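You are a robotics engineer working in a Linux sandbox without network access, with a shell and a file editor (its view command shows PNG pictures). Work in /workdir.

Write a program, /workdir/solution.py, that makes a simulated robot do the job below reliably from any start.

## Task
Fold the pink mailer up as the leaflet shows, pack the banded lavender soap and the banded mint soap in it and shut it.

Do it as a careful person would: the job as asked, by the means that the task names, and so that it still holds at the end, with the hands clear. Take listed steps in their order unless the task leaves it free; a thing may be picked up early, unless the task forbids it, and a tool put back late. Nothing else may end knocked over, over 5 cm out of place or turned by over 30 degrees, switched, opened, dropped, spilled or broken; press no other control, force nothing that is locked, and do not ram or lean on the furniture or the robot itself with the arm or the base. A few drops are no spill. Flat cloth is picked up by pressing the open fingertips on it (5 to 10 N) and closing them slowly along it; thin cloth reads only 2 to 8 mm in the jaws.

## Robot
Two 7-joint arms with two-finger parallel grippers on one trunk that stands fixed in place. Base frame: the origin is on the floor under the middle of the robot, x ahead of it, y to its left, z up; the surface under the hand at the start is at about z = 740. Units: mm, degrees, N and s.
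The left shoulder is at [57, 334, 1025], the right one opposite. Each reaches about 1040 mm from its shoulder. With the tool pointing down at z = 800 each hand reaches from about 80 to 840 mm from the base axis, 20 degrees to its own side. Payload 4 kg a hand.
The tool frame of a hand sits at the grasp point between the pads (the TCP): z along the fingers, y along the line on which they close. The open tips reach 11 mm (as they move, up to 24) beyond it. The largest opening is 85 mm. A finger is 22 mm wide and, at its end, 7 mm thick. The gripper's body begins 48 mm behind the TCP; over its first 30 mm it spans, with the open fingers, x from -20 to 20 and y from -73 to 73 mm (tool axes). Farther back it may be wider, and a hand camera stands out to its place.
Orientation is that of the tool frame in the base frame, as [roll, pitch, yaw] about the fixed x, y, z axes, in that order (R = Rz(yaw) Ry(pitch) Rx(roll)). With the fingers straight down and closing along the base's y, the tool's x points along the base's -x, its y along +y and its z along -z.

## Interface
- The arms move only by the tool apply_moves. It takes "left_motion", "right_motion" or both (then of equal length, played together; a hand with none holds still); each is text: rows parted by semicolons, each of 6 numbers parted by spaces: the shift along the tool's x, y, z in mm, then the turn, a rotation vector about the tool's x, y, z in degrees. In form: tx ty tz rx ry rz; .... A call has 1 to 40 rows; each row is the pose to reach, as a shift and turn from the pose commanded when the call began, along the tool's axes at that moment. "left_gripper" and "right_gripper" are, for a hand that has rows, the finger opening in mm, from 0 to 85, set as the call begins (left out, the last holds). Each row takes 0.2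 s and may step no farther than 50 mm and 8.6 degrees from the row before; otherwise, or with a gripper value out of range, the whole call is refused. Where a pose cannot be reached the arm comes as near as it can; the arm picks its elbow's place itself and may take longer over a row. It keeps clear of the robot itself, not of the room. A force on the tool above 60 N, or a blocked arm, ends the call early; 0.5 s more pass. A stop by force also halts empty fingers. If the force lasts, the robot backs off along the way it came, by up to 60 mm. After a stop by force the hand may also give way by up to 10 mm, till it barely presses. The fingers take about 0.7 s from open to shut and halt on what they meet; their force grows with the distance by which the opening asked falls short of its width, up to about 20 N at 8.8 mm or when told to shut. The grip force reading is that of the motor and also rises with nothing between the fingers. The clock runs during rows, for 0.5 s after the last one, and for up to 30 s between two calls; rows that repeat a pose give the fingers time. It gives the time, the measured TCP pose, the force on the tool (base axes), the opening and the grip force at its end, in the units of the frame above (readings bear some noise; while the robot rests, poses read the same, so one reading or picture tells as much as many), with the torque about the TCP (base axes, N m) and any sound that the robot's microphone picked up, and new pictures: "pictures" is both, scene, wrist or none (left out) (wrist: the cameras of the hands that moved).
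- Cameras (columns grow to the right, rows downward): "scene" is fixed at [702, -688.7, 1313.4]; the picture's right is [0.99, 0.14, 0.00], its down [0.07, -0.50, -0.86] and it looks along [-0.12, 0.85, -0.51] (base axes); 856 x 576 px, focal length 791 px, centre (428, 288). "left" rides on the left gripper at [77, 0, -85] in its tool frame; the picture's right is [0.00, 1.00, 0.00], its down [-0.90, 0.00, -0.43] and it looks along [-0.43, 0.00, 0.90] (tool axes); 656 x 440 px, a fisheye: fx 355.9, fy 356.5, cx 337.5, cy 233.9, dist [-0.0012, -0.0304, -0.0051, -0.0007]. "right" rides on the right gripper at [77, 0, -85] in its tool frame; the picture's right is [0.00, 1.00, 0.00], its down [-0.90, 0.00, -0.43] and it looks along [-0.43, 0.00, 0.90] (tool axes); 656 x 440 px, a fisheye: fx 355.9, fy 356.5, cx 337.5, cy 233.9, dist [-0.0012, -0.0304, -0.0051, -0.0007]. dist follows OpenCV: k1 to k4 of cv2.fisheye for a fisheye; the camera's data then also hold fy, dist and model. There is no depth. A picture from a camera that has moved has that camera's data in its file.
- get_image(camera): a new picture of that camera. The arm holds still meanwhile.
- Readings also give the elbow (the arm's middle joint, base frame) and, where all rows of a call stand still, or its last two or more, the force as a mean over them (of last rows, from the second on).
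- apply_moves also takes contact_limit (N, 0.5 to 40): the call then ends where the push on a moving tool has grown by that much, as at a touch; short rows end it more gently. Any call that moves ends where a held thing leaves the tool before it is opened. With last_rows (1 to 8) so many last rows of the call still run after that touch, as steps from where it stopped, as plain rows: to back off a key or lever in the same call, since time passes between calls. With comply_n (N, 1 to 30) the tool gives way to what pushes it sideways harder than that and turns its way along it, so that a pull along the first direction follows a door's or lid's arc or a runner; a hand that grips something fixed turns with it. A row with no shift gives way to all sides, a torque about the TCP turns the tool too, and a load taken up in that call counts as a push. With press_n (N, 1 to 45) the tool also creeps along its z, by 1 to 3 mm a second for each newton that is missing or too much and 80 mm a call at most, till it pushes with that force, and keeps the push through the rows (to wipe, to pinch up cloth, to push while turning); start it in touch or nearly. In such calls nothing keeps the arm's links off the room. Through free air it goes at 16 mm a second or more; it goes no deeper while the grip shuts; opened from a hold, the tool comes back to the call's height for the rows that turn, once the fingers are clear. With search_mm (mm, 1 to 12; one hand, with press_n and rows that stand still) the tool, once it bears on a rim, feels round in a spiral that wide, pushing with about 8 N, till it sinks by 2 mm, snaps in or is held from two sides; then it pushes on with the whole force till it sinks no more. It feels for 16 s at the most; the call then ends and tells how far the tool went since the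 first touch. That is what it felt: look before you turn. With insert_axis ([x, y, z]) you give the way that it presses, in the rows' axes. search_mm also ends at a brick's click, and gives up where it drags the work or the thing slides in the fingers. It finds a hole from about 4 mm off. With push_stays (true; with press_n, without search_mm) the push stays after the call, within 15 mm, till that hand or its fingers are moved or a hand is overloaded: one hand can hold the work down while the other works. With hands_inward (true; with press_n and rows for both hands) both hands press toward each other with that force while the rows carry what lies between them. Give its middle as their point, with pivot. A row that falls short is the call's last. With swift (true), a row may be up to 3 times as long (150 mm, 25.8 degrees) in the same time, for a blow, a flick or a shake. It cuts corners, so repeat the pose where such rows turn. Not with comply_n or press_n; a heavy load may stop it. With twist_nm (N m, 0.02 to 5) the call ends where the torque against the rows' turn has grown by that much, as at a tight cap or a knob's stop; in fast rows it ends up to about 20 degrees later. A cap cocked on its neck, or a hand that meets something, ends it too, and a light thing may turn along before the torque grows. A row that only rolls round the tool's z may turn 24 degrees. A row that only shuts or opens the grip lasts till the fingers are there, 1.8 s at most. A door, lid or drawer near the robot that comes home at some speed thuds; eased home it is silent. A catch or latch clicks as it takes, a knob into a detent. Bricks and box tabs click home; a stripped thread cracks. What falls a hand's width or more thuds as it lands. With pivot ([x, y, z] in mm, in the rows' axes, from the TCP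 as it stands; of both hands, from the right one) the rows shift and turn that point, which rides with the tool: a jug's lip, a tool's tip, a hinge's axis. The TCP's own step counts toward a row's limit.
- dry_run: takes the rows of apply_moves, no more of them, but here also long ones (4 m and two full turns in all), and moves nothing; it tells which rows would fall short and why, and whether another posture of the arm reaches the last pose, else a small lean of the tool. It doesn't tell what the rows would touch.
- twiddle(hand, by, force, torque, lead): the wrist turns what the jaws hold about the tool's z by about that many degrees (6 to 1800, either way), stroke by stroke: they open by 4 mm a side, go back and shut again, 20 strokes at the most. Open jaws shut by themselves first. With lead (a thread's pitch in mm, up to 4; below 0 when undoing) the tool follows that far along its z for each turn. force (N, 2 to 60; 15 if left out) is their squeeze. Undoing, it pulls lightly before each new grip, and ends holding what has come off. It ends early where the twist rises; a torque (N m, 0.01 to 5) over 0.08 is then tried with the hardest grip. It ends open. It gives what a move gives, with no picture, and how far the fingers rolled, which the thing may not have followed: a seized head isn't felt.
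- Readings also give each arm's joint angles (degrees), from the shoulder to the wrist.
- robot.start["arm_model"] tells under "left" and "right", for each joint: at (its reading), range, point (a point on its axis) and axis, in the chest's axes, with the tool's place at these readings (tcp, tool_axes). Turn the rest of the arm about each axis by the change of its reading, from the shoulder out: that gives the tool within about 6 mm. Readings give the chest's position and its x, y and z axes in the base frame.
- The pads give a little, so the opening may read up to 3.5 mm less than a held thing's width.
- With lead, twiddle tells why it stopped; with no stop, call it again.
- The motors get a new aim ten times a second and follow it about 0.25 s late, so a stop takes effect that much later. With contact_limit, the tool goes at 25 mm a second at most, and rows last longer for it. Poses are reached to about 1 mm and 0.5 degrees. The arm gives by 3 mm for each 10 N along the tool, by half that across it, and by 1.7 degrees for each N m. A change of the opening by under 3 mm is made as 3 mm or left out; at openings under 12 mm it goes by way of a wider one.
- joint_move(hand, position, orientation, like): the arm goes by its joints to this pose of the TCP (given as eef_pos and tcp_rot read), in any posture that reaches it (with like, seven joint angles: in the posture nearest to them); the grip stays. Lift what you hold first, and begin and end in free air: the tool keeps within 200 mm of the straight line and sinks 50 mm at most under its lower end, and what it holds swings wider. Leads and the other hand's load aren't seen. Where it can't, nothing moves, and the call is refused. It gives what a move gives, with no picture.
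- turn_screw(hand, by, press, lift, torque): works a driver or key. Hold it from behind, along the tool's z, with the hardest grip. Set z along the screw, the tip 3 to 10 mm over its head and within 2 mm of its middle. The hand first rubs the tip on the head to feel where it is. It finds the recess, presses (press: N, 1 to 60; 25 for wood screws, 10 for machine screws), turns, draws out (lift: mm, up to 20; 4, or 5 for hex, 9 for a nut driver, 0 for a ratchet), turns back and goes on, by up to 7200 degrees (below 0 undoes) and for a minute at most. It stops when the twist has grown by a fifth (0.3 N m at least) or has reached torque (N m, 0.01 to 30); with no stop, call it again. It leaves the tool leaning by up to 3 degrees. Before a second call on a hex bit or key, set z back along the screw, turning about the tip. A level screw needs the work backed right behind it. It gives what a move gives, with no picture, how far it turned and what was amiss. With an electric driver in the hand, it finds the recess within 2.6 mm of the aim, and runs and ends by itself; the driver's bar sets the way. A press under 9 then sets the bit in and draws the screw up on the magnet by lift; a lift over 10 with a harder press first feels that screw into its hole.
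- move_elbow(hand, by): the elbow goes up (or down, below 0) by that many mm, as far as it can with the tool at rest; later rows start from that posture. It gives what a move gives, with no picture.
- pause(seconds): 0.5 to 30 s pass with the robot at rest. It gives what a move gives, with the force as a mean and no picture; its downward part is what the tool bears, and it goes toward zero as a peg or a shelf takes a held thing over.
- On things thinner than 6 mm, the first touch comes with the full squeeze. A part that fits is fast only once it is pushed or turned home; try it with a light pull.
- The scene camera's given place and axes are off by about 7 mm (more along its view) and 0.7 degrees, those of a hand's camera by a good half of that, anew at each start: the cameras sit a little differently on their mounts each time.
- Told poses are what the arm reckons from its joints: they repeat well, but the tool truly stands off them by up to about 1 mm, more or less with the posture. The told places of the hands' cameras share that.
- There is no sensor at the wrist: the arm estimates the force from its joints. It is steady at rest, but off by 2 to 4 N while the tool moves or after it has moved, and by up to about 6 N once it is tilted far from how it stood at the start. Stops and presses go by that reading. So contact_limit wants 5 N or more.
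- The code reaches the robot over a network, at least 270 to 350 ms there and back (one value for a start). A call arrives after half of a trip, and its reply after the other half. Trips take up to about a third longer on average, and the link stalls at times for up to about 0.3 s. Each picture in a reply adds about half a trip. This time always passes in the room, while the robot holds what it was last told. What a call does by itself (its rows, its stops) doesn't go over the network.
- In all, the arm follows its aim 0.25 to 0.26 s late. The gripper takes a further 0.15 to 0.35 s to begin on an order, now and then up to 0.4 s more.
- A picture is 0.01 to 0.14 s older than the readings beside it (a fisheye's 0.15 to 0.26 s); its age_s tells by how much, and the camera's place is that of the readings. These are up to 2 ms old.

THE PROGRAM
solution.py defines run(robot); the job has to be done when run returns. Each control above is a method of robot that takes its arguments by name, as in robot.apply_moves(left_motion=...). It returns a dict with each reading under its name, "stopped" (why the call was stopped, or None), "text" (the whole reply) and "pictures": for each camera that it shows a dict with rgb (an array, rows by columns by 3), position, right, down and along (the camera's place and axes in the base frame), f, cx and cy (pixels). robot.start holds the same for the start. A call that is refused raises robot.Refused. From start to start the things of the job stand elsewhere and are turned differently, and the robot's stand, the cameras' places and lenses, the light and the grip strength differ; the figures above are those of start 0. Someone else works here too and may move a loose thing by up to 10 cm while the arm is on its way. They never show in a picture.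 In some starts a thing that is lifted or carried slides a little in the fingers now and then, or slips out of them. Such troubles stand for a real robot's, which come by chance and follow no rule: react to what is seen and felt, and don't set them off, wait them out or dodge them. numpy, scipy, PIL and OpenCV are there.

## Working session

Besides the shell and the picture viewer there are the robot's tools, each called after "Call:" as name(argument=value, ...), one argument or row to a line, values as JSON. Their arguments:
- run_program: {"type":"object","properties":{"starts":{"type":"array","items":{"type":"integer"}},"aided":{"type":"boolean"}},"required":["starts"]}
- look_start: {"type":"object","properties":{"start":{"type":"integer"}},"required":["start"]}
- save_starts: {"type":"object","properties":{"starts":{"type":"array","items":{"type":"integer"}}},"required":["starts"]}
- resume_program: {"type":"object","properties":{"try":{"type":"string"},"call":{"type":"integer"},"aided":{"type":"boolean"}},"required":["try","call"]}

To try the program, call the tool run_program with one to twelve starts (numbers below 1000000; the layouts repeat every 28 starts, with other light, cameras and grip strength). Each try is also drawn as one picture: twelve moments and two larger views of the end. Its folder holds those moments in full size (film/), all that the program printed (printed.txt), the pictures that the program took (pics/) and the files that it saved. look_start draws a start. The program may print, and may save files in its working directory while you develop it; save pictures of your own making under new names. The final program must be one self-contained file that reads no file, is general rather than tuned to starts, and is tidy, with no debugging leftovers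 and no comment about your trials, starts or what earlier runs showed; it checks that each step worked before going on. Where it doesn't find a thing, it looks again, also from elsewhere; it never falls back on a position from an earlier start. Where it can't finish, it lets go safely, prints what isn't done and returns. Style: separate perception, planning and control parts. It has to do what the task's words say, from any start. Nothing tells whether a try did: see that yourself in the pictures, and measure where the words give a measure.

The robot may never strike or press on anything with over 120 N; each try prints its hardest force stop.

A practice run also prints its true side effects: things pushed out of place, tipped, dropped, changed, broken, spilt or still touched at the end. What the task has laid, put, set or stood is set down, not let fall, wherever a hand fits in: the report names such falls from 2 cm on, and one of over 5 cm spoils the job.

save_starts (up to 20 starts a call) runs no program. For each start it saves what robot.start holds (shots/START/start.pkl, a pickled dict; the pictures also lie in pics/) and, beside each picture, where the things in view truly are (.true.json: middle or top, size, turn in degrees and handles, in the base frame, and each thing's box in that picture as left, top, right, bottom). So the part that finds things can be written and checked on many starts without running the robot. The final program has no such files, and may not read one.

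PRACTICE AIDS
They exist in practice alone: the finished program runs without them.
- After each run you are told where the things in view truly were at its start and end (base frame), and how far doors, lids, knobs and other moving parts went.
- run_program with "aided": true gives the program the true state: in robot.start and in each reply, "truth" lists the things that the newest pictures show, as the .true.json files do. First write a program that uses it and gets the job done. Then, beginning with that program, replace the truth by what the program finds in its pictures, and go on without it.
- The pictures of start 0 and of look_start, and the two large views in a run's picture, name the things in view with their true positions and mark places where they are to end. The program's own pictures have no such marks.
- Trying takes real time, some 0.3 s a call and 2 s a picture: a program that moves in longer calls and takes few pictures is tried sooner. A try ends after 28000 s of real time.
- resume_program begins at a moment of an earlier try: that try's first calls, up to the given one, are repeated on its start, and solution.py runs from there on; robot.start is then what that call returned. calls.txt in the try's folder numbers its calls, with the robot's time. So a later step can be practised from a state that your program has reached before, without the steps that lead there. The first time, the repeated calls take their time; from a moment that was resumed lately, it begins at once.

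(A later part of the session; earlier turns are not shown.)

```bash
cd /workdir && cat src/30_arm.py src/40_strokes.py
```

```text
# ======================================================================================== planning

# Balls that cover the hand with its camera and plug: x, y, z in the tool's frame, and radius.
HAND_BALLS = np.array([(0, 22, -5, 28), (0, -22, -5, 28), (0, 35, -60, 32), (0, -35, -60, 32), (0, 0, -110, 42),
                       (0, 0, -160, 46), (82, 0, -100, 26), (56, 25, -154, 32), (56, -25, -154, 32),
                       (-44, 0, -106, 22), (0, 0, -210, 46)], float)
# Balls along the arm: between which two joints, how far along, and radius.
ARM_BALLS = ((5, 6, 0.5, 46), (5, 6, 0, 52), (3, 5, 0.8, 48), (3, 5, 0.6, 48), (3, 5, 0.4, 48), (3, 5, 0.2, 50),
             (3, 5, 0, 60), (1, 3, 0.8, 52), (1, 3, 0.6, 52), (1, 3, 0.4, 52))
RADII = np.r_[HAND_BALLS[:, 3], [ball[3] for ball in ARM_BALLS]]


class Arm:
    """Kinematics of one arm. Every method takes many postures at once."""

    LEVER = 300.0  # mm that count as much as one radian

    def __init__(self, start, hand):
        model = start['arm_model'][hand]
        chest = pose(start['chest position'], np.array(start['chest axes']).T)
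        self.reading = np.array(model['at'])
        self.low, self.high = np.array(model['range']).T
        self.points = apply(chest, model['point'])
        self.axes = np.array(model['axis']) @ chest[:3, :3].T
        self.axes /= np.linalg.norm(self.axes, axis=1, keepdims=True)
        self.cross = np.cross(np.eye(3), self.axes[:, None])
        self.tool = chest @ pose(model['tcp'], from_rotvec(to_rotvec(np.array(model['tool_axes']).T)))
        straight, points, axes = self.forward(np.zeros((1, 7)))
        self.senses = np.sign(axes[0].sum(1))
        self.straight_tool = straight[0, :3, :3]
        self.shoulder = np.r_[points[0, 0, :2], points[0, 1, 2]]
        self.upper, self.fore, self.hand = np.diff(np.r_[points[0, [1, 3, 5], 2], straight[0, 2, 3]])

    def forward(self, joints):
        """Tool poses, joint points and joint axes."""
        count = len(joints)
        change = np.radians(joints - self.reading)[..., None, None]
        turns = np.eye(3) + np.sin(change) * self.cross + (1 - np.cos(change)) * (self.cross @ self.cross)
        rotation, point = np.tile(np.eye(3), (count, 1, 1)), np.tile(self.points[0], (count, 1))
        points, axes = np.empty((count, 7, 3)), np.empty((count, 7, 3))
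        links = np.diff(np.vstack([self.points, self.tool[:3, 3]]), axis=0)
        for i in range(7):
            points[:, i], axes[:, i] = point, rotation @ self.axes[i]
            rotation = rotation @ turns[:, i]
            point = point + rotation @ links[i]
        tool = np.tile(np.eye(4), (count, 1, 1))
        tool[:, :3, :3], tool[:, :3, 3] = rotation @ self.tool[:3, :3], point
        return tool, points, axes

    def solve(self, joints, goals, rounds, keep_elbow=False):
        """Least joint motion to the goals. Gives the joints and by how much they fall short."""
        for i in range(rounds + 1):
            tool, points, axes = self.forward(joints)
            turn = np.cross(tool[:, :3, :3], goals[..., :3, :3], axis=-2).sum(-1) / 2
            error = np.hstack([goals[..., :3, 3] - tool[:, :3, 3], turn * self.LEVER])
            short = np.linalg.norm(error, axis=1)
            if i == rounds or short.max() < 0.5:
                return joints, short
            jacobian = np.concatenate([np.cross(axes, tool[:, None, :3, 3] - points), axes * self.LEVER], 2)
            if keep_elbow:
                jacobian[:, 2] = 0
            normal = jacobian.transpose(0, 2, 1) @ jacobian + 100 * np.eye(6)
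            change = np.degrees(jacobian @ np.linalg.solve(normal, error[..., None]))[..., 0]
            joints = joints + change / np.maximum(1, np.abs(change).max(1, keepdims=True) / 30)

    def postures(self, goals, rolls):
        """For each goal, the postures with the given rolls of the upper arm and either bend of the wrist."""
        count = len(goals)
        goals = np.repeat(goals, 2 * len(rolls), axis=0)
        roll, bend = np.tile(np.repeat(rolls, 2), count), np.tile([1, -1], count * len(rolls))
        wrist = goals[:, :3, 3] - self.hand * goals[:, :3, 2] - self.shoulder
        span = np.linalg.norm(wrist, axis=1)
        elbow = (span ** 2 - self.upper ** 2 - self.fore ** 2) / (2 * self.upper * self.fore)
        elbow = np.degrees(np.arccos(np.clip(elbow, -0.9, 0.98)))
        x, y, z = self.fore * sin(elbow) * cos(roll), self.fore * sin(elbow) * sin(roll), self.upper + self.fore * cos(elbow)
        lift = np.degrees(np.arccos(np.clip(wrist[:, 2] / np.hypot(x, z), -1, 1)) - np.arctan2(x, z))
        swing = bearing(wrist) - np.degrees(np.arctan2(y, x * cos(lift) + z * sin(lift)))
        forearm = rot('ZYZ', np.c_[swing, lift, roll]) @ rot('y', elbow[:, None])
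        rest = forearm.transpose(0, 2, 1) @ goals[:, :3, :3] @ self.straight_tool.T
        joints = np.c_[swing, lift, roll, elbow, bearing(rest[:, :, 2] * bend[:, None]),
                       bend * np.degrees(np.arccos(np.clip(rest[:, 2, 2], -1, 1))),
                       bearing(rest[:, 2] * bend[:, None] * (-1, 1, 1))]
        joints, short = self.solve(joints * self.senses, goals, 4, keep_elbow=True)
        return wrap(joints), short

    def follow(self, joints, path):
        """Joints along paths (one per posture), as the robot moves them, and the worst shortfall."""
        course, worst = [], 0
        for i in range(path.shape[1]):
            joints, short = self.solve(joints, path[:, i], 3)
            course.append(joints)
            worst = np.maximum(worst, short)
        return np.stack(course, 1), worst

    def margin(self, joints):
        """Degrees left to the nearest joint limit, or to the wrist's singular posture."""
        limits = np.minimum(joints - self.low, self.high - joints)
        limits[..., 3] = np.minimum(limits[..., 3], joints[..., 3] - 15)
        singular = np.hypot(joints[..., 5], 0.4 * wrap(joints[..., 4] - 90, 180))
        return np.minimum(limits.min(-1), singular - 4)

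    def balls(self, joints):
        """Middles of the balls that cover hand and arm."""
        tool, points, _ = self.forward(joints.reshape(-1, 7))
        hand = HAND_BALLS[:, :3] @ tool[:, :3, :3].transpose(0, 2, 1) + tool[:, None, :3, 3]
        arm = np.stack([points[:, a] * (1 - t) + points[:, b] * t for a, b, t, _ in ARM_BALLS], 1)
        return np.concatenate([hand, arm], 1).reshape(*joints.shape[:-1], -1, 3)


# Hand paths are written for the right hand in the mailer's frame; the left hand plays their mirror image.
# A crease keeps about 0.6 of the angle that it was bent to, so each is bent well past a right angle.

STIFFNESS = 2.8  # N per mm with which the arm gives along the tool


@dataclass
class Move:
    """Tool poses that are played in one go."""
    poses: list
    width: float = None  # opening of the jaws, set as the move begins
    settle: int = 0      # rows at rest after the last pose
    dwell: float = 0     # seconds to stay there
    step: float = 40     # longest row; short rows also turn less
    push: float = 0      # force with which the hand should then bear down
    holds: tuple = None  # range of the opening at which the jaws should then have something between them


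def poses_of(moves):
    return [p for move in moves for p in move.poses]


def on_side(side, moves):
    return [replace(move, poses=[mirrored(p) for p in move.poses]) for move in moves] if side == 'left' else moves


class Hold:
    """Fingertips pressed down on the card."""

    def __init__(self, touch, width, force, hover=25):
        heights = (5, 1, -2, -6, -force / STIFFNESS - 1.5)
        self.touch, self.grip = touch, raised(touch, heights[-1])
        self.down = [Move([raised(touch, hover)], width),
                     Move([raised(touch, z) for z in heights], settle=1, step=25, push=force)]
        self.up = [Move([raised(touch, 10), raised(touch, hover)])]

    @classmethod
    def on_blank(cls, x, y, lean, camera, width=0, force=30, hover=25):
        touch = tool((x, y, 0), camera, leaning(0, lean), width)
        return cls(raised(touch, CARD - apply(touch, finger_outline(width))[:, 2].min()), width, force, hover)


class Edge:
    """Finger poses at the free edge of a flat panel: X runs outward from its crease, Y along it."""

    def __init__(self, x, y, outward, length, width, camera_inward):
        self.frame = pose((x, y, 0), rot('z', outward))
        self.length, self.width = length, width
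        self.facing = 1 if camera_inward else -1
        self.half = width / 2 + 7.5

    def finger(self, X, Z, which=0, up=0, yaw=0, roll=0, pitch=0, Y=0):
        """Puts a finger's inner side, up from its tip, at (X, Z); which is the finger at +Y or -Y."""
        lean = rot('y', pitch) @ rot('z', yaw) @ rot('x', roll)
        offset = (11 * self.facing, self.facing * which * self.half, -up)
        return self.frame @ tool((X, Y + which * self.half, Z), 90 + 90 * self.facing, lean, self.width, offset)

    def pry(self, lead, squeeze, rise, curl=0.0):
        """One finger lifts the edge by friction while the other stays low and then takes it on its face.

        Gives the moves and the hand's roll at their end.
        """
        yaw, X = 6 * lead, self.length

        def roll(height):
            return lead * np.degrees(np.arcsin(height / 2 / self.half))

        def spun(hand_pose, which):
            pivot = np.array([X - squeeze - curl * rise ** 2, which * self.half, rise])
            return self.frame @ pose(pivot, rot('z', -yaw)) @ pose(-pivot) @ inverse(self.frame) @ hand_pose

        meet = [self.finger(X + gap, z, lead, yaw=yaw) for gap, z in ((8, 8), (4, -0.5), (-squeeze, -0.5))]
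        lift = [self.finger(X - squeeze - curl * z * z, z - 0.5, lead, yaw=yaw, roll=roll(z)) for z in (rise / 2, rise)]
        lift.append(spun(lift[-1], lead))
        lift.append(spun(lift[-1], -lead))
        return [Move([self.finger(X + 8, 20)], self.width), Move(meet, step=6), Move(lift)], roll(rise)

    def push(self, angle, up=12, deeper=0):
        """Both fingers behind the panel when it stands at an angle."""
        radius = self.length - deeper - (up if angle > 90 else 0)
        return self.finger(radius * cos(angle) + 1.5 * sin(angle), 1.5 + radius * sin(angle) - 1.5 * cos(angle),
                           up=0 if angle > 90 else up)


class FrontWall:
    """Lifts the wall while the other hand holds close by, then creases it while that hand holds farther off."""

    def __init__(self):
        edge = Edge(35, -HALF_DEPTH, -90, 64.5, 20, camera_inward=False)
        self.lift, roll = edge.pry(-1, squeeze=8, rise=8, curl=1 / 130)
        path = [edge.finger(edge.length * cos(a) + 1.5 * sin(a) - 8, 1.5 + edge.length * sin(a) - 1.5 * cos(a),
                            1, 7, 6 * left, roll * left) for a, left in ((11, 0.75), (17, 0.5), (23, 0.25), (30, 0))]
        path += [edge.push(a, 7 + (a - 30) / 12, 7 * (90 - a) / 60) for a in np.linspace(37, 88, 8)]
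        self.lift.append(Move(path + [edge.push(a) for a in np.linspace(88, 30, 5)] + [edge.finger(66, 70)]))
        self.crease = [Move([edge.finger(68, 70), edge.finger(68, 20)], edge.width),
                       Move([edge.push(a) for a in np.linspace(30, 150, 12)], settle=1, dwell=2),
                       Move([edge.push(a) for a in np.linspace(150, 65, 8)] + [edge.finger(48, 85)])]
        self.holds = Hold.on_blank(-25, 5, 45, 90), Hold.on_blank(35, 25, 40, 90, force=25)


class BackWall:
    """Gets under the tuck flap's side edge, raises wall and lid as one, then creases the wall low down.

    The blank turns away a little under a push so far from the hold, so the finger keeps following it.
    """

    def __init__(self):
        edge = Edge(0, 250, 0, 71.5, 12, camera_inward=True)
        self.lift, roll = edge.pry(1, squeeze=4.5, rise=7, curl=1 / 50)
        under = [edge.finger(edge.length - inward, 183 * sin(a), -1, up, -6 * left, roll * left, pitch, Y=183 * (cos(a) - 1))
                 for a, up, pitch, left, inward in ((3.5, 5, 8, 0.7, 6.5), (5, 5, 22, 0.3, 7.5), (7, 8, 37, 0, 7.5),
                                                    (10, 16, 48, 0, 6))]
        beside = shifted(self.behind(20), 90)
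        self.lift += [Move(under), Move([self.behind(a) for a in (12, 20, 30, 40, 50, 60, 70, 60, 48, 37, 25)] + [beside], 0)]
        over = [self.behind(*row) for row in (
            (100, 187, 54, 48, 15), (110, 175, 54, 45, 28), (115, 140, 50, 42, 32), (120, 105, 45, 36, 35, 4),
            (126, 75, 40, 28, 35, 2), (134, 55, 30, 20, 30, 0), (141, 50, 10, 12, 0, 0), (150, 48, 5, 10, 0, 0),
            (157, 48, 5, 10, 0, 0))]
        back = over[::-1] + [self.behind(a) for a in (90, 80, 70)]
        self.crease = [Move([beside], 0), Move([self.behind(a) for a in np.linspace(20, 90, 8)] + over, settle=1, dwell=14),
                       Move(back + [shifted(back[-1], 70, 10, 10)])]
        self.holds = Hold.on_blank(-10, 8, 30, 0, force=40, hover=80), Hold.on_blank(168, 0, 20, 0, width=70, hover=80)

    @staticmethod
    def behind(angle, height=193, x=54, lean=50, toward=0, bend=6):
        """Fingers behind the wall at its angle, at a distance up from its crease; the lid bends on a little."""
        top = np.array([0, HALF_DEPTH + WALL * cos(angle), 1.5 + WALL * sin(angle)])
        along = np.array([0, cos(angle + bend), sin(angle + bend)])
        normal = np.array([0, sin(angle + bend), -cos(angle + bend)])
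        hand = tool(top + (x, 0, 0) + (height - WALL) * along, 180, leaning(toward, lean))
        return touching(hand, top, normal, lambda p: p[:, 0] < (71.5 if angle < 105 else 135))


class Pinch:
    """Holds the box by its front wall, which also sets that wall upright."""

    def __init__(self):
        def at(y):
            return tool((28, y, 16), 0, leaning(0, 18), CARD)

        self.touch = self.grip = at(-HALF_DEPTH)
        self.down = [Move([backed(at(-60), 75)], 34), Move([backed(at(-59), 35), self.grip], step=20),
                     Move([self.grip], 0, settle=3, holds=(0.7, 7)), Move([raised(self.grip, -4)])]
        self.up = [Move([self.grip], 26, settle=2), Move([backed(self.grip, 30), backed(self.grip, 85)])]


def fold_ear(end):
    """Folds the ear of the back wall (end 1) or the front wall (end -1) in."""
    wall = 85 if end > 0 else 90
    up, inward = np.array([0, end * cos(wall), sin(wall)]), np.array([0, -end * sin(wall), cos(wall)])
    root, out = np.array([85, HALF_DEPTH * end, 1.5]), np.array([1, 0, 0])

    def behind(angle):
        along, normal = cos(angle) * out + sin(angle) * inward, sin(angle) * out - cos(angle) * inward
        lean = np.interp(angle, [45, 130], [42, 32]) if end > 0 else 30
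        toward = np.interp(angle, [0, 110], [0, -50 if end > 0 else 15])
        hand = tool(root + 34 * along + 24 * up, toward, leaning(toward, lean))
        return touching(hand, root, normal, lambda p: ((p - root) @ along < 52) & ((p - root) @ up < WALL))

    path = [behind(a) for a in np.linspace(-5, 162 if end > 0 else 146, 14)]
    return [Move([backed(behind(-30), 85)], 0), Move([behind(-30)] + path, settle=1, dwell=4),
            Move(path[-2:4:-1] + [backed(path[5], 85)])]


def right_back_wall():
    """Pushes the flat wing forward: a back wall that leans out props the side wall open with its ear."""
    def at(x, y):
        return tool((x, y, 112), 0, leaning(0, 50))

    return [Move([at(170, 135)], 0), Move([at(100, 135), at(100, 79), at(100, 59)], settle=2, step=15),
            Move([at(100, 100), at(190, 100)])]


class SideWall:
    """Raises the side flap, rolls its inner wall over between the jaws and presses its tabs home."""

    def __init__(self):
        edge = Edge(HALF_WIDTH, 0, 0, 134, 12, camera_inward=True)
        self.lift, roll = edge.pry(1, squeeze=4, rise=7)
        under = [edge.finger(edge.length * cos(a) - inward, edge.length * sin(a), -1, up, -6 * left, roll * left, pitch)
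                 for a, up, pitch, left, inward in ((4.5, 5, 8, 0.7, 4), (7, 5, 20, 0.3, 3.5), (11, 8, 32, 0, 3),
                                                    (17, 14, 40, 0, 2))]
        self.lift.append(Move(under))
        rise = [self.behind(a, 12, d, 40, 180) for a, d in ((22, 50), (32, 46), (42, 42), (52, 38), (62, 35), (72, 33))]
        rise += [self.behind(80, 12, 33, 32, 180), self.behind(84, 12, 33, 30, 135, 8), self.behind(84, 12, 33, 30, 90, 15)]
        wide = 44
        over = [self.behind(91, bend, 34 - bend / 22, 25, 90, 15, wide) for bend in (15, 30, 45, 60, 75, 90)]
        over += [self.astride(42, wide, 18, 91), self.astride(34, wide, 9), self.astride(26, wide), self.astride(20, wide)]
        self.roll = [Move(rise, 0),
                     Move([self.behind(84, 12, 33, 30, 90, 15, wide * k) for k in (0.3, 0.6, 0.9, 1)], wide), Move(over)]
        shut = self.astride(20, 10)
        self.close = [Move([self.astride(20, 24)], 24, settle=2), Move([shut], 0, settle=3, holds=(3, 16)),
                      Move([shut], 24, settle=2), Move([backed(shut, 75)])]

        def above(z):
            return tool((83, 4, z), 90, rot('x', 15), offset=(11, 0, 0))

        self.seat = [Move([above(88)], 0, settle=2), Move([above(z) for z in (76, 71, 67, 63, 59)], settle=2),
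                     Move([above(70), above(100)])]
        self.moves = self.lift + self.roll + self.close + self.seat + [Move([shifted(above(140), 40, -30)])]

    @staticmethod
    def behind(angle, bend, distance, lean, camera, tilt=0, width=0):
        """The inner finger on the inner wall, at a distance from the wall top, which is bent over by so much."""
        def ray(degrees):
            return np.array([cos(degrees), 0, sin(degrees)])

        top = np.array([HALF_WIDTH, 0, 1.5]) + 65.2 * ray(angle) + 6.9 * ray(angle + bend / 2)
        along, outline = ray(angle + bend), finger_outline(width)
        hand = tool(top + distance * along, camera, rot('x', tilt) @ leaning(0, lean), width,
                    (0, -width / 2 - 3.75 if width else 0, 0))
        return touching(hand, top, ray(angle + bend - 90), lambda p: (p - top) @ along < 63,
                        outline=outline[outline[:, 1] < 0] if width else outline)

    @staticmethod
    def astride(z, width, lean=0, x=89.5):
        """Jaws around the double wall, the outer finger against it."""
        return tool((x, 0, z), 90, rot('x', 15) @ leaning(0, lean), width, (0, width / 2, 0))


def hold_on_rim():
    """Holds the box by the outer edge of a finished side wall, clear of the lid's way."""
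    hold = Hold(tool((89.6, -21, RIM), 0, leaning(0, 15), 40, (-3, 0, 0)), 40, 28)
    away = shifted(hold.touch, 60, -20, 70)
    hold.down.insert(0, Move([away], 40))
    hold.up.append(Move([away]))
    return hold


def lid_corner(lid, flap):
    """The tuck flap's crease, and the directions along the lid toward it and along the flap from it.

    The lid's angle is counted from upright, the flap's from the lid.
    """
    along_lid, along_flap = (np.array([0, -sin(a), cos(a)]) for a in (lid, lid + flap))
    return np.array([0, HALF_DEPTH, 1.5 + WALL]) + LID * along_lid, along_lid, along_flap


def fold_tuck(camera):
    """Takes the flap's side edge loosely between the jaws and rolls the hand, which puts no load on the box."""
    def fork(lid, flap, play=0, x=58):
        corner, _, along = lid_corner(lid, flap)
        return tool(corner + 26 * along + (x, 0, 0), camera, rot('x', lid + flap + play) @ rot('y', 90), 6)

    bend = [fork(min(10, flap / 2), flap, 7) for flap in np.linspace(8, 104, 13)]
    rest = [fork(1, 57, x=x) for x in (58, 90, 150)]
    return [Move([fork(0, 0, x=150)], 56), Move([fork(0, 0)]), Move([fork(0, 0)], 6, settle=4),
            Move(bend, settle=1, dwell=6), Move([fork(6, 85, 3), rest[0]]), Move(rest[:1], 26, settle=2), Move(rest[1:])]


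def fold_wing():
    def behind(angle):
        root = np.array([77, HALF_DEPTH + np.interp(angle, [70, 130], [0, 14]), 104])
        along, normal = np.array([cos(angle), -sin(angle), 0]), np.array([sin(angle), cos(angle), 0])
        toward = np.interp(angle, [0, 120], [0, -55])
        hand = tool(root + 40 * along, toward, leaning(toward, 44))
        return touching(hand, root, normal, lambda p: ((p - root) @ along < 56) & (p[:, 2] < 150))

    path = [behind(a) for a in np.linspace(-5, 172, 15)]
    return [Move([backed(behind(-35), 90)], 0), Move([behind(-35)] + path, settle=1, dwell=5),
            Move(path[-2:5:-1] + [backed(path[6], 85)])]


class Lid:
    """Carries lid and tuck flap down between two fingertips, so that the flap goes in behind the front wall.

    The jaws come down wide, to get the rear finger behind the lid however it leans.
    """

    WIDE, WIDTH = 70, 44
    X = 35

    def __init__(self, camera, tilt):
        self.camera, self.tilt = camera, tilt
        down = [self.on_flap(*row) for row in ((-2, 52, 28), (-2, 68, 31), (1, 82, 36), (6, 98, 43))]
        carry = [self.astride(a, np.interp(a, [15, 40], [112, 122]), max(0, a - 20) * 0.7) for a in np.linspace(15, 66, 10)]
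        corner, along, _ = lid_corner(66, 122)
        behind = (corner - self.tips(66, 122, 32) - rot('x', 32)[:, 1] * self.WIDTH / 2) @ along
        free = [self.on_lid(a, lean, behind) for a, lean in ((66, 22), (67, 11), (70, 0))]
        self.tuck = [Move([raised(down[0], 45)], self.WIDE), Move(down, step=15), Move(down[-1:], self.WIDTH, settle=2),
                     Move(carry), Move(free)]
        self.press = [Move([self.on_lid(a, 0, behind) for a in (75, 80, 85, 90, 93)], settle=1, dwell=10),
                      Move([self.on_lid(a, 0, behind) for a in (90, 87, 84, 80, 70)] + [raised(free[-1], 60)])]
        self.moves = self.tuck + self.press

    def hand(self, point, lean=0, width=WIDTH):
        """The lower corners of the fingertips on either side of a point."""
        return tool(point + (self.X, 0, 0), self.camera, rot('x', lean) @ rot('y', self.tilt), width,
                    (11 * cos(self.camera), 0, 0))

    def on_flap(self, lid, flap, distance):
        corner, _, along = lid_corner(lid, flap)
        return self.hand(corner + distance * along + (0, self.WIDE / 2, 2), width=self.WIDE)

    def tips(self, lid, flap, lean):
        """The point between the fingertips when the rear one is on the lid and the front one on the flap."""
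        corner, *directions = lid_corner(lid, flap)
        normals = np.array([(d[2], -d[1]) for d in directions])
        half = rot('x', lean)[1:, 1] * self.WIDTH / 2
        return np.r_[0, np.linalg.solve(normals, (normals * [corner[1:] - half, corner[1:] + half]).sum(1) + CARD / 2)]

    def astride(self, lid, flap, lean):
        return self.hand(self.tips(lid, flap, lean), lean)

    def on_lid(self, lid, lean, behind):
        corner, along, _ = lid_corner(lid, 90)
        tip = corner - behind * along + CARD / 2 * np.array([0, along[2], -along[1]])
        return self.hand(tip - rot('x', lean)[:, 1] * self.WIDTH / 2, lean)


class SoapGrip:
    """Takes a soap across its width, or across its length, in a frame whose x is the line on which the jaws close.

    The hand is tipped toward -y, which lengthens its reach and keeps it off the lid.
    """

    def __init__(self, tilt, camera, size=SOAP[1]):
        self.tilt, self.size = tilt, size
        self.grip = grip = tool((0, 0, 4 + 11 * sin(tilt)), camera, rot('x', tilt), size)
        wide = min(85, size + 30)
        self.hover = [Move([raised(grip, 110)], wide)]
        self.take = [Move([raised(grip, z) for z in (60, 40, 20, 10, 4)], step=25),
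                     Move([grip], 0, settle=3, holds=(size - 6, size + 4)), Move([raised(grip, 30)])]

    def frame(self, soap, turn):
        return on_table(soap[0], soap[1], soap[2] + turn + 90 * (self.size != SOAP[1]))

    def in_box(self, half, box):
        """Where the hand lays the soap; it leans toward the middle, or its knuckles would meet the side wall."""
        laid = pose((-12, self.tilt / 5, CARD), rot('y', 18)) @ pose((-self.size / 2, 0, 0)) @ self.grip
        return box @ (laid if half == 'left' else mirrored(laid))
```

```bash
cd /workdir && cat src/50_route.py src/55_steps.py src/57_sites.py
```

```text
def key_poses(poses, step=60, turn=20):
    """A path thinned out or filled in to about even steps, for judging it."""
    kept = [poses[0]]
    for candidate in poses[1:-1]:
        change = inverse(kept[-1]) @ candidate
        if np.linalg.norm(change[:3, 3]) > step / 2 or np.linalg.norm(to_rotvec(change[:3, :3])) > turn / 2:
            kept.append(candidate)
    return np.array(kept[:1] + subdivide(kept[0], kept[1:] + poses[-1:], step, turn))


def box_clearance(balls, radii, frame, low, high):
    local = apply(inverse(frame), balls)
    return (np.linalg.norm(np.maximum(0, np.maximum(low - local, local - high)), axis=-1) - radii).min(-1)


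def trunk_clearance(balls):
    """Distance from the robot's mast and from the plate that its arms stand on."""
    mast = (np.linalg.norm(balls[..., :2], axis=-1) - RADII - 45).min(-1)
    count = len(HAND_BALLS) + 4
    return np.minimum(mast, box_clearance(balls[..., :count, :], RADII[:count], np.eye(4), (-130, -430, 0), (130, 430, 900)))


def arm_clearance(balls, others, hands_too=True):
    gaps = np.linalg.norm(balls[..., None, :] - others, axis=-1) - RADII[:, None] - RADII
    if not hands_too:
        gaps[..., :len(HAND_BALLS), :len(HAND_BALLS)] = np.inf
    return gaps.min((-1, -2))


@dataclass
class Route:
    """Up from where the hand is, over by the joints, and down to where its work begins."""
    rise: np.ndarray
    swings: list  # of (pose, joints)
    score: float


class Planner:
    """Judges paths by the room that they leave to the joints and around the arm.

    A score is in degrees of joint travel; a clearance counts half a degree for each mm.
    """

    ROLLS = np.arange(-75.0, 76, 15)
    AMPLE = 22.0

    def __init__(self, start, room):
        self.arms = {hand: Arm(start, hand) for hand in HANDS}
        self.room = room

    def work_scores(self, hand, paths, rolls=ROLLS[1::2], others=None, hands_too=True, box=None):
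        """For each path, the postures to begin it in and their scores."""
        arm = self.arms[hand]
        joints, _ = arm.postures(paths[:, 0], rolls)
        course, short = arm.follow(joints, np.repeat(paths, 2 * len(rolls), axis=0))
        balls = arm.balls(course)
        clearance = np.minimum(trunk_clearance(balls), self.room.clearance(balls, RADII) + 10)
        if box:
            clearance = np.minimum(clearance, box_clearance(balls, RADII, *box) + 20)
        if others is not None:
            clearance = np.minimum(clearance, arm_clearance(balls, others, hands_too) + 10)
        scores = np.minimum(arm.margin(course), clearance / 2).min(1) - 3 * np.maximum(0, short - 2)
        return joints.reshape(len(paths), -1, 7), scores.reshape(len(paths), -1)

    def swing_clearance(self, hand, first, last, others, box):
        """Least clearance on the straight ways in joint space from one posture to each of some others."""
        arm = self.arms[hand]
        line = first + (last - first)[:, None] * np.linspace(0, 1, 15)[:, None]
        balls = arm.balls(line)
        clearance = np.minimum.reduce([trunk_clearance(balls), self.room.clearance(balls, RADII),
                                       arm_clearance(balls, others), box_clearance(balls, RADII, *box),
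                                       (balls[..., 2] - RADII).min(-1) - TABLE_Z - 30])
        # The robot takes another way where the tool would stray or sink too far.
        tips = balls[..., :2, :].mean(-2)
        chord = tips[:, :1] + (tips[:, -1:] - tips[:, :1]) * np.linspace(0, 1, 15)[:, None]
        stray = np.linalg.norm(tips[:, :, None] - chord[:, None], axis=-1).min(-1).max(-1)
        sink = tips[:, [0, -1], 2].min(1) - tips[..., 2].min(1)
        ends = np.minimum(clearance[:, 0], clearance[:, -1])
        return np.minimum.reduce([clearance.min(1) + np.clip(20 - ends, 0, 15), 220 - stray, 75 - sink])

    @staticmethod
    def lifted_clear(hand_pose, box, extra):
        for height in range(0, 300, 15):
            balls = apply(raised(hand_pose, height), HAND_BALLS[:, :3])
            if (box_clearance(balls, HAND_BALLS[:, 3], *box) > 20
                    and (balls[:, 2] - HAND_BALLS[:, 3]).min() > TABLE_Z + 60):
                break
        return raised(hand_pose, height + extra)

    def route(self, hand, joints, now, poses, other_joints, other_holds, mailer):
        """The best way for a hand to the first of the poses, in a posture that suits them all."""
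        arm, box, best = self.arms[hand], keep_out(mailer), None
        others = self.arms[OTHER[hand]].balls(other_joints)
        rest = self.resting_pose(hand, mailer.place)
        stops = arm.postures(rest[None], self.ROLLS[3:8:2])[0][::2]
        for rise_more, drop_more in ((0, 0), (60, 60), (120, 0), (0, 120), (140, 140)):
            rise, drop = self.lifted_clear(now, box, rise_more), self.lifted_clear(poses[0], box, drop_more)
            risen, short = arm.follow(joints[None], key_poses([now, rise])[None])
            risen = risen[0, -1]
            goals, scores = (a[0] for a in self.work_scores(hand, key_poses([drop] + poses)[None], self.ROLLS,
                                                            others, not other_holds))
            scores = np.minimum(scores, self.AMPLE) - 3 * max(0, short[0] - 2) - (rise_more + drop_more) / 100
            first_legs = self.swing_clearance(hand, risen, stops, others, box)
            for stop, first_leg in [(None, np.inf)] + list(zip(stops, first_legs)):
                origin = risen if stop is None else stop
                clearance = np.minimum(first_leg, self.swing_clearance(hand, origin, goals, others, box))
                total = scores - np.maximum(0, 30 - clearance) - np.abs(goals - origin).max(1) / 60 - 5 * (stop is not None)
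                i = total.argmax()
                if best is None or total[i] > best.score:
                    best = Route(rise, ([] if stop is None else [(rest, stop)]) + [(drop, goals[i])], total[i])
            if best.score > self.AMPLE - 6:
                break
        return best

    def resting_pose(self, hand, work):
        """High up, and turned outward from the work."""
        x, y, _ = self.arms[hand].shoulder
        away = np.clip(bearing(work[:2] - (x, y)) - 60 * SIDE[hand], -90, 90)
        return tool((x + 370 * cos(away), y + 370 * sin(away), TABLE_Z + 360), away)

    def look_pose(self, hand, target, camera, height, others=None):
        """Fingers pointing at a spot on the table from as nearly overhead as the arm allows."""
        toward = bearing(self.arms[hand].shoulder[:2] - target)
        leans, turns = np.reshape(np.meshgrid([0, 12, 24, 36, 48, 56], [0, -30, 30]), (2, -1))
        poses = np.array([backed(tool((*target, TABLE_Z), camera + turn, leaning(toward, lean)), height / cos(lean))
                          for lean, turn in zip(leans, turns)])
        scores = self.work_scores(hand, poses[:, None], others=others)[1].max(1)
        return poses[(np.minimum(scores, self.AMPLE) - leans / 4 - abs(turns) / 10).argmax()]


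def keep_out(mailer):
    """The box around all that stands up from the mailer: its frame and two corners."""
    points = mailer.locate(EDGE_PANELS, EDGE_POINTS)
    points = np.vstack([points[points[:, 2] > 15], [(-HALF_WIDTH, -HALF_DEPTH, 0), (HALF_WIDTH, HALF_DEPTH, 0)]])
    return mailer.frame, points.min(0), points.max(0)


class Stroke:
    """Moves of one hand in the frame of the thing that it works on, with what is needed to judge them."""

    def __init__(self, hand, moves, side=None):
        self.hand, self.moves = hand, on_side(side or hand, moves)
        poses = poses_of(self.moves)
        self.path = key_poses([raised(poses[0], 60)] + poses, 90, 28)
        balls, width = [], 0
        for move in self.moves:
            width = width if move.width is None else move.width
            body = np.vstack([np.pad(finger_outline(width)[::11], ((0, 0), (0, 1))), HAND_BALLS[4:]])
            balls += [np.c_[apply(p, body[:, :3]), body[:, 3]] for p in move.poses]
        balls = np.vstack(balls)
        self.low = np.unique(np.round(balls[balls[:, 2] - balls[:, 3] < 35] / 5), axis=0) * 5


class Grasp(Stroke):
    """A hold on the mailer by one of the hands."""

    def __init__(self, hand, hold, side=None):
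        super().__init__(hand, hold.down, side)
        self.release = on_side(side or hand, hold.up)
        touch, self.grip = on_side(side or hand, [Move([hold.touch, hold.grip])])[0].poses
        width = [move.width for move in hold.down if move.width is not None][-1]
        self.feet = apply(touch, [(0, y * width / 2, fingertip_reach(width)) for y in (-1, 1)])


@dataclass
class Step:
    """A fold, with the ways to make it: each a grasp, or None, and the other hand's stroke."""
    crease: str
    ways: list
    angle: float         # at which the crease should come to rest
    least: float         # and the least that will do
    camera: float = -90  # bearing, in the mailer's frame, from which that is best seen
    along: dict = field(default_factory=dict)  # other creases that are set with it

    def is_done(self, mailer):
        return mailer[self.crease] >= self.least

    def result(self, mailer):
        return mailer.bent({**self.along, self.crease: self.angle})


class Recipe:
    """The steps of the leaflet in their order, the grasps to slide the mailer by, and the grips for a soap."""

    def __init__(self):
        def way(grasps, hand, moves):
            return grasps[OTHER[hand]], Stroke(hand, moves)

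        def either(hold, moves):
            return [(Grasp(OTHER[hand], hold), Stroke(hand, moves)) for hand in HANDS]

        pinch = {hand: Grasp(hand, Pinch()) for hand in HANDS}
        rim = {hand: Grasp(hand, hold_on_rim()) for hand in HANDS}
        front, back, side = FrontWall(), BackWall(), SideWall()
        self.walls = [Step('front wall', either(front.holds[0], front.lift), 42, 25),
                      Step('front wall', either(front.holds[1], front.crease), 86, 68),
                      Step('back wall', either(back.holds[0], back.lift), 33, 22),
                      Step('back wall', either(back.holds[1], back.crease), 76, 62)]
        self.walls += [Step(f'{hand} {name} ear', [way(pinch, hand, fold_ear(end))], 82, 55, -90 * end)
                       for hand in ('right', 'left') for name, end in (('back', 1), ('front', -1))]
        self.walls.append(Step('back wall', [way(pinch, 'left', right_back_wall())], 85, 74))
        self.walls += [Step(f'{hand} outer wall', [way(grasps, hand, side.moves)], 90, 82,
                            along={f'{hand} wall top': 92, f'{hand} inner wall': 88, f'{hand} front ear': 90,
                                   f'{hand} back ear': 90, 'front wall': 89, 'back wall': 88})
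                       for hand, grasps in (('left', pinch), ('right', rim))]
        self.lid = [Step('tuck flap', [way(rim, hand, fold_tuck(camera)) for hand in HANDS for camera in (0, 180)], 56, 40)]
        self.lid += [Step(f'{hand} wing', [way(rim, hand, fold_wing())], 102, 80) for hand in ('right', 'left')]
        self.lid.append(Step('lid', [(None, Stroke(hand, Lid(camera, tilt).moves))
                                     for hand in HANDS for camera in (180, 0) for tilt in (30, 12)], 90, 84,
                             along={'tuck flap': 88, 'left wing': 90, 'right wing': 90}))
        self.pinches = list(pinch.values())
        self.presses = [Grasp(hand, Hold.on_blank(120, 0, lean, camera, 85, force=16), side)
                        for lean in (0, 25, -25) for hand in HANDS for side in SIDE for camera in (0, 180)]
        self.packing_grips = [SoapGrip(8, -90), SoapGrip(29, 90)]
        self.fetching_grips = [SoapGrip(tilt, 90, size) for size in SOAP[1::-1] for tilt in (0, 20, 35, 50)]


class Sites:
    """Finds places on the table at which both arms can do some steps, and ways to slide the mailer there."""

    GOOD, FAIR = 14.0, 8.0
    GRID = np.stack(np.meshgrid(np.arange(340, 661, 20), np.arange(-600, 601, 30), np.arange(-140, -29, 10)), -1).reshape(-1, 3)
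    BASE = np.array([(x * HALF_WIDTH, y * HALF_DEPTH, 0) for x in (-1, 1) for y in (-1, 1)])

    def __init__(self, planner):
        self.planner, self.room = planner, planner.room
        self.known = {}

    def support(self, points, places):
        return self.room.lookup(self.room.to_edge, placed(places, points)).min(-1)

    def around(self, mailer, places):
        """Room between the mailer's panels and the things on the table."""
        points = placed(places, mailer.locate(EDGE_PANELS[::4], EDGE_POINTS[::4])) + (0, 0, TABLE_Z)
        return self.room.lookup(self.room.space, points).min(-1)

    def stroke_scores(self, stroke, places):
        known = self.known.setdefault(stroke, {})
        new = [place for place in map(tuple, places) if place not in known]
        if new:
            frames = np.array([on_table(*place) for place in new])
            scores = self.planner.work_scores(stroke.hand, frames[:, None] @ stroke.path)[1].max(1)
            if isinstance(stroke, Grasp):
                scores = np.minimum(scores, self.support(stroke.feet, new))
            known.update(zip(new, scores))
        return np.array([known[place] for place in map(tuple, places)])

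    def way_scores(self, way, places, soaps):
        scores = np.min([self.stroke_scores(stroke, places) for stroke in way if stroke], axis=0)
        return scores, soaps_met(soaps, spread_over(places, low_parts(way)))

    def best_way(self, step, mailer, soaps, grasp):
        """The best way to do a step where the mailer is, keeping to the present grasp if there is little in it."""
        def merit(way):
            (score,), (met,) = self.way_scores(way, [mailer.place], soaps)
            return min(score, self.GOOD + 4) - 4 * met.sum() + 3 * (way[0] is grasp)

        return max(step.ways, key=merit)

    def slide(self, mailer, goal, soaps):
        """A way to the goal that keeps the mailer on the table and off the things on it, and the soaps that it meets."""
        middle = mailer.locate(EDGE_PANELS, EDGE_POINTS).mean(0, keepdims=True)
        ends = placed([mailer.place, goal], middle)[:, 0, :2]
        turn = wrap(goal[2] - mailer.place[2])
        share = np.linspace(0, 1, 4 + int(max(abs(turn) / 8, np.linalg.norm(ends[1] - ends[0]) / 20)))
        bulges = [(0, 0)] + [(size * cos(a), size * sin(a)) for size in (40, 90) for a in range(0, 360, 45)]
        paths, costs = [], []
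        for total in [turn] + [turn - 360 * np.sign(turn)] * int(abs(turn) > 120):
            for timing in (share, np.clip(2 * share - 1, 0, 1), np.clip(2 * share, 0, 1)):
                for bulge in bulges:
                    line = ends[0] + np.outer(share, ends[1] - ends[0]) + np.outer(sin(180 * share), bulge)
                    yaws = mailer.place[2] + total * timing
                    paths.append(np.c_[placed(np.c_[line, yaws], -middle)[:, 0, :2], yaws])
                    costs.append(np.linalg.norm(bulge) / 100 + 0.3 * (timing is not share) + abs(total) / 200)
        paths = np.array(paths)
        places, shape = paths.reshape(-1, 3), paths.shape[:2]
        around, under = self.around(mailer, places).reshape(shape), self.support(self.BASE, places).reshape(shape)
        free = (around.min(1) >= min(30, around[0, 0])) & (under.min(1) >= min(0, under[0, 0] - 10))
        met = soaps_met(soaps, spread_over(places, lying_parts(mailer)), margin=4).reshape(*shape, -1)[:, 1:].any(1)
        best = np.where(free, np.array(costs) + 4 * met.sum(1), np.inf).argmin()
        return (paths[best], met[best]) if free[best] else (None, None)

    def step_scores(self, steps, places, soaps, floors):
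        """The worst of the steps' scores for each place, and the soaps met; places are given up under their floors."""
        scores, met = np.full(len(places), self.GOOD), np.zeros((len(places), len(soaps)), bool)
        for step in steps:
            alive = np.flatnonzero(scores > floors)
            if not len(alive):
                break
            way_scores, way_met = map(np.array, zip(*(self.way_scores(way, places[alive], soaps) for way in step.ways)))
            best = (np.minimum(way_scores, self.GOOD) - 2 * way_met.sum(-1)).argmax(0), np.arange(len(alive))
            scores[alive] = np.minimum(scores[alive], way_scores[best])
            met[alive] |= way_met[best]
        return scores, met

    def choose(self, mailer, steps, soaps, least):
        """The way to the best place for some steps, which is a single place if it is best to stay, or None."""
        places = np.vstack([mailer.place, self.GRID[self.support(self.BASE, self.GRID) > -10]])
        change = places - mailer.place
        costs = 2.5 + np.linalg.norm(change[:, :2], axis=1) / 100 + abs(wrap(change[:, 2])) / 60
        around = self.around(mailer, places) - 20
        costs[0], around[0] = 0, np.inf
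        limits = np.minimum(self.GOOD, np.minimum(self.support(self.BASE, places) / 2 + 6, around))
        order = np.array([i for i in np.argsort(costs - limits) if limits[i] > least], int)
        best, best_merit = None, -np.inf
        for batch in np.split(order, np.arange(60, len(order), 60)):
            batch = batch[limits[batch] - costs[batch] > best_merit]
            scores, met = self.step_scores(steps, places[batch], soaps, np.maximum(least, best_merit + costs[batch]))
            merits = np.where(scores > least, np.minimum(scores, limits[batch]) - costs[batch] - 2 * met.sum(1), -np.inf)
            for i in np.argsort(-merits):
                if merits[i] <= best_merit:
                    break
                path, swept = self.slide(mailer, places[batch[i]], soaps) if batch[i] else (places[:1], met[i])
                if path is not None and merits[i] - 2 * (swept & ~met[i]).sum() > best_merit:
                    best, best_merit = path, merits[i] - 2 * (swept & ~met[i]).sum()
        return best

    def next_place(self, mailer, steps, soaps, together):
        """Stays if the first few steps can be done here; else gives the way to where as many as possible can."""
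        here = mailer.place[None]
        score = self.step_scores(steps[:together], here, soaps, -np.inf)[0][0]
        if min(score, self.support(self.BASE, here)[0] / 2 + 8) > self.FAIR - 1:
            return here
        for count, least in [(n, self.FAIR) for n in range(len(steps), together - 1, -1)] + [(together, 4), (together, 0)]:
            path = self.choose(mailer, steps[:count], soaps, least)
            if path is not None:
                return path if distance_between(path[-1], mailer.place) > 15 else here
        return here

    def grasp_to_slide(self, grasps, path):
        """The grasp that takes the mailer farthest along a way, and that part of the way."""
        for share in (1, 0.7, 0.4):
            part = path[:max(2, round(share * len(path)))]
            frames = np.array([on_table(*place) for place in part])

            def merit(grasp):
                poses = np.concatenate([frames[0] @ grasp.path, frames @ grasp.grip])
                return min(self.planner.work_scores(grasp.hand, poses[None])[1].max(), self.support(grasp.feet, part).min())

            merits = np.minimum([merit(grasp) for grasp in grasps], self.GOOD + 6) - np.arange(len(grasps)) / len(grasps)
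            if merits.max() > 5:
                break
        return grasps[merits.argmax()], part

    def soap_score(self, hand, poses, mailer):
        path = key_poses([raised(poses[0], 20)] + poses, 90, 28)
        return min(self.GOOD, self.planner.work_scores(hand, path[None], box=keep_out(mailer))[1].max())

    def pick(self, soap, grips, mailer, halves=()):
        """The best hand, grip and frame to take a soap by, with its score and, of some halves of the box, the one to lay it in."""
        choices = []
        for hand in HANDS:
            for rank, grip in enumerate(grips):
                laid = {half: grip.in_box(half, mailer.frame) for half in halves}
                limits = {half: self.planner.work_scores(hand, np.array([[raised(p, 200), raised(p, 100), p]]))[1].max()
                          for half, p in laid.items()} or {None: self.GOOD}
                half = max(limits, key=lambda half: min(limits[half], self.GOOD) + (half != hand))
                for turn in (0, 180):
                    frame = grip.frame(soap, turn)
                    score = min(limits[half], self.soap_score(hand, [frame @ p for p in poses_of(grip.hover + grip.take)], mailer))
                    choices.append((score - rank * 0.8, Pick(hand, grip, turn, half, score)))
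        return max(choices, key=lambda choice: choice[0])[1]

    def spot_aside(self, pick, soap, mailer, balls, other_soaps):
        """A frame within easy reach in which a soap can be set down out of the way of some balls, or None."""
        shoulder = self.planner.arms[pick.hand].shoulder[:2]
        spots = np.stack(np.meshgrid(np.arange(200, 800, 20.0), np.arange(-1000, 1000, 20.0)), -1).reshape(-1, 2)
        reach = np.linalg.norm(spots - shoulder, axis=1)
        spots = spots[(reach > 330) & (reach < 690) & (self.room.lookup(self.room.to_edge, spots) > 50)
                      & (self.room.lookup(self.room.to_things, spots) > 65)]
        balls = np.vstack([balls] + [(x, y, 0, 55) for x, y, _ in other_soaps])
        gaps = np.array([(np.linalg.norm(balls[:, :2] - spot, axis=1) - balls[:, 3]).min() for spot in spots])
        costs = np.linalg.norm(spots - soap[:2], axis=1) / 4 - np.minimum(gaps, 130)
        for i in [i for i in np.argsort(costs) if gaps[i] > 58][:120:2]:
            frame = on_table(*spots[i], bearing(spots[i] - shoulder) - 90)
            if self.soap_score(pick.hand, [frame @ p for p in poses_of(pick.grip.hover + pick.grip.take)], mailer) > self.FAIR:
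                return frame
        return None


@dataclass
class Pick:
    hand: str
    grip: SoapGrip
    turn: float
    half: str
    score: float
    name: str = None


def low_parts(way):
    return np.vstack([stroke.low for stroke in way if stroke])


def lying_parts(mailer):
    """Points (as balls) of the panels that are low enough to push a soap."""
    points = mailer.locate(EDGE_PANELS[::2], EDGE_POINTS[::2])
    return np.pad(points[points[:, 2] < 25], ((0, 0), (0, 1)))


def spread_over(places, balls):
    """Balls of the mailer's frame for each of some places."""
    return np.dstack([placed(places, balls[:, :3]), np.tile(balls[:, 3], (len(places), 1))])


def soaps_met(soaps, balls, margin=8):
    """For each set of balls, which of the soaps it comes near."""
    met = np.zeros((len(balls), len(soaps)), bool)
    half = np.array([SOAP[1], SOAP[0], 2 * SOAP[2]]) / 2
    for i, (x, y, yaw) in enumerate(soaps if balls.size else ()):
        met[:, i] = box_clearance(balls[..., :3], balls[..., 3], pose((x, y, 0), rot('z', yaw)), -half, half) < margin
    return met
```

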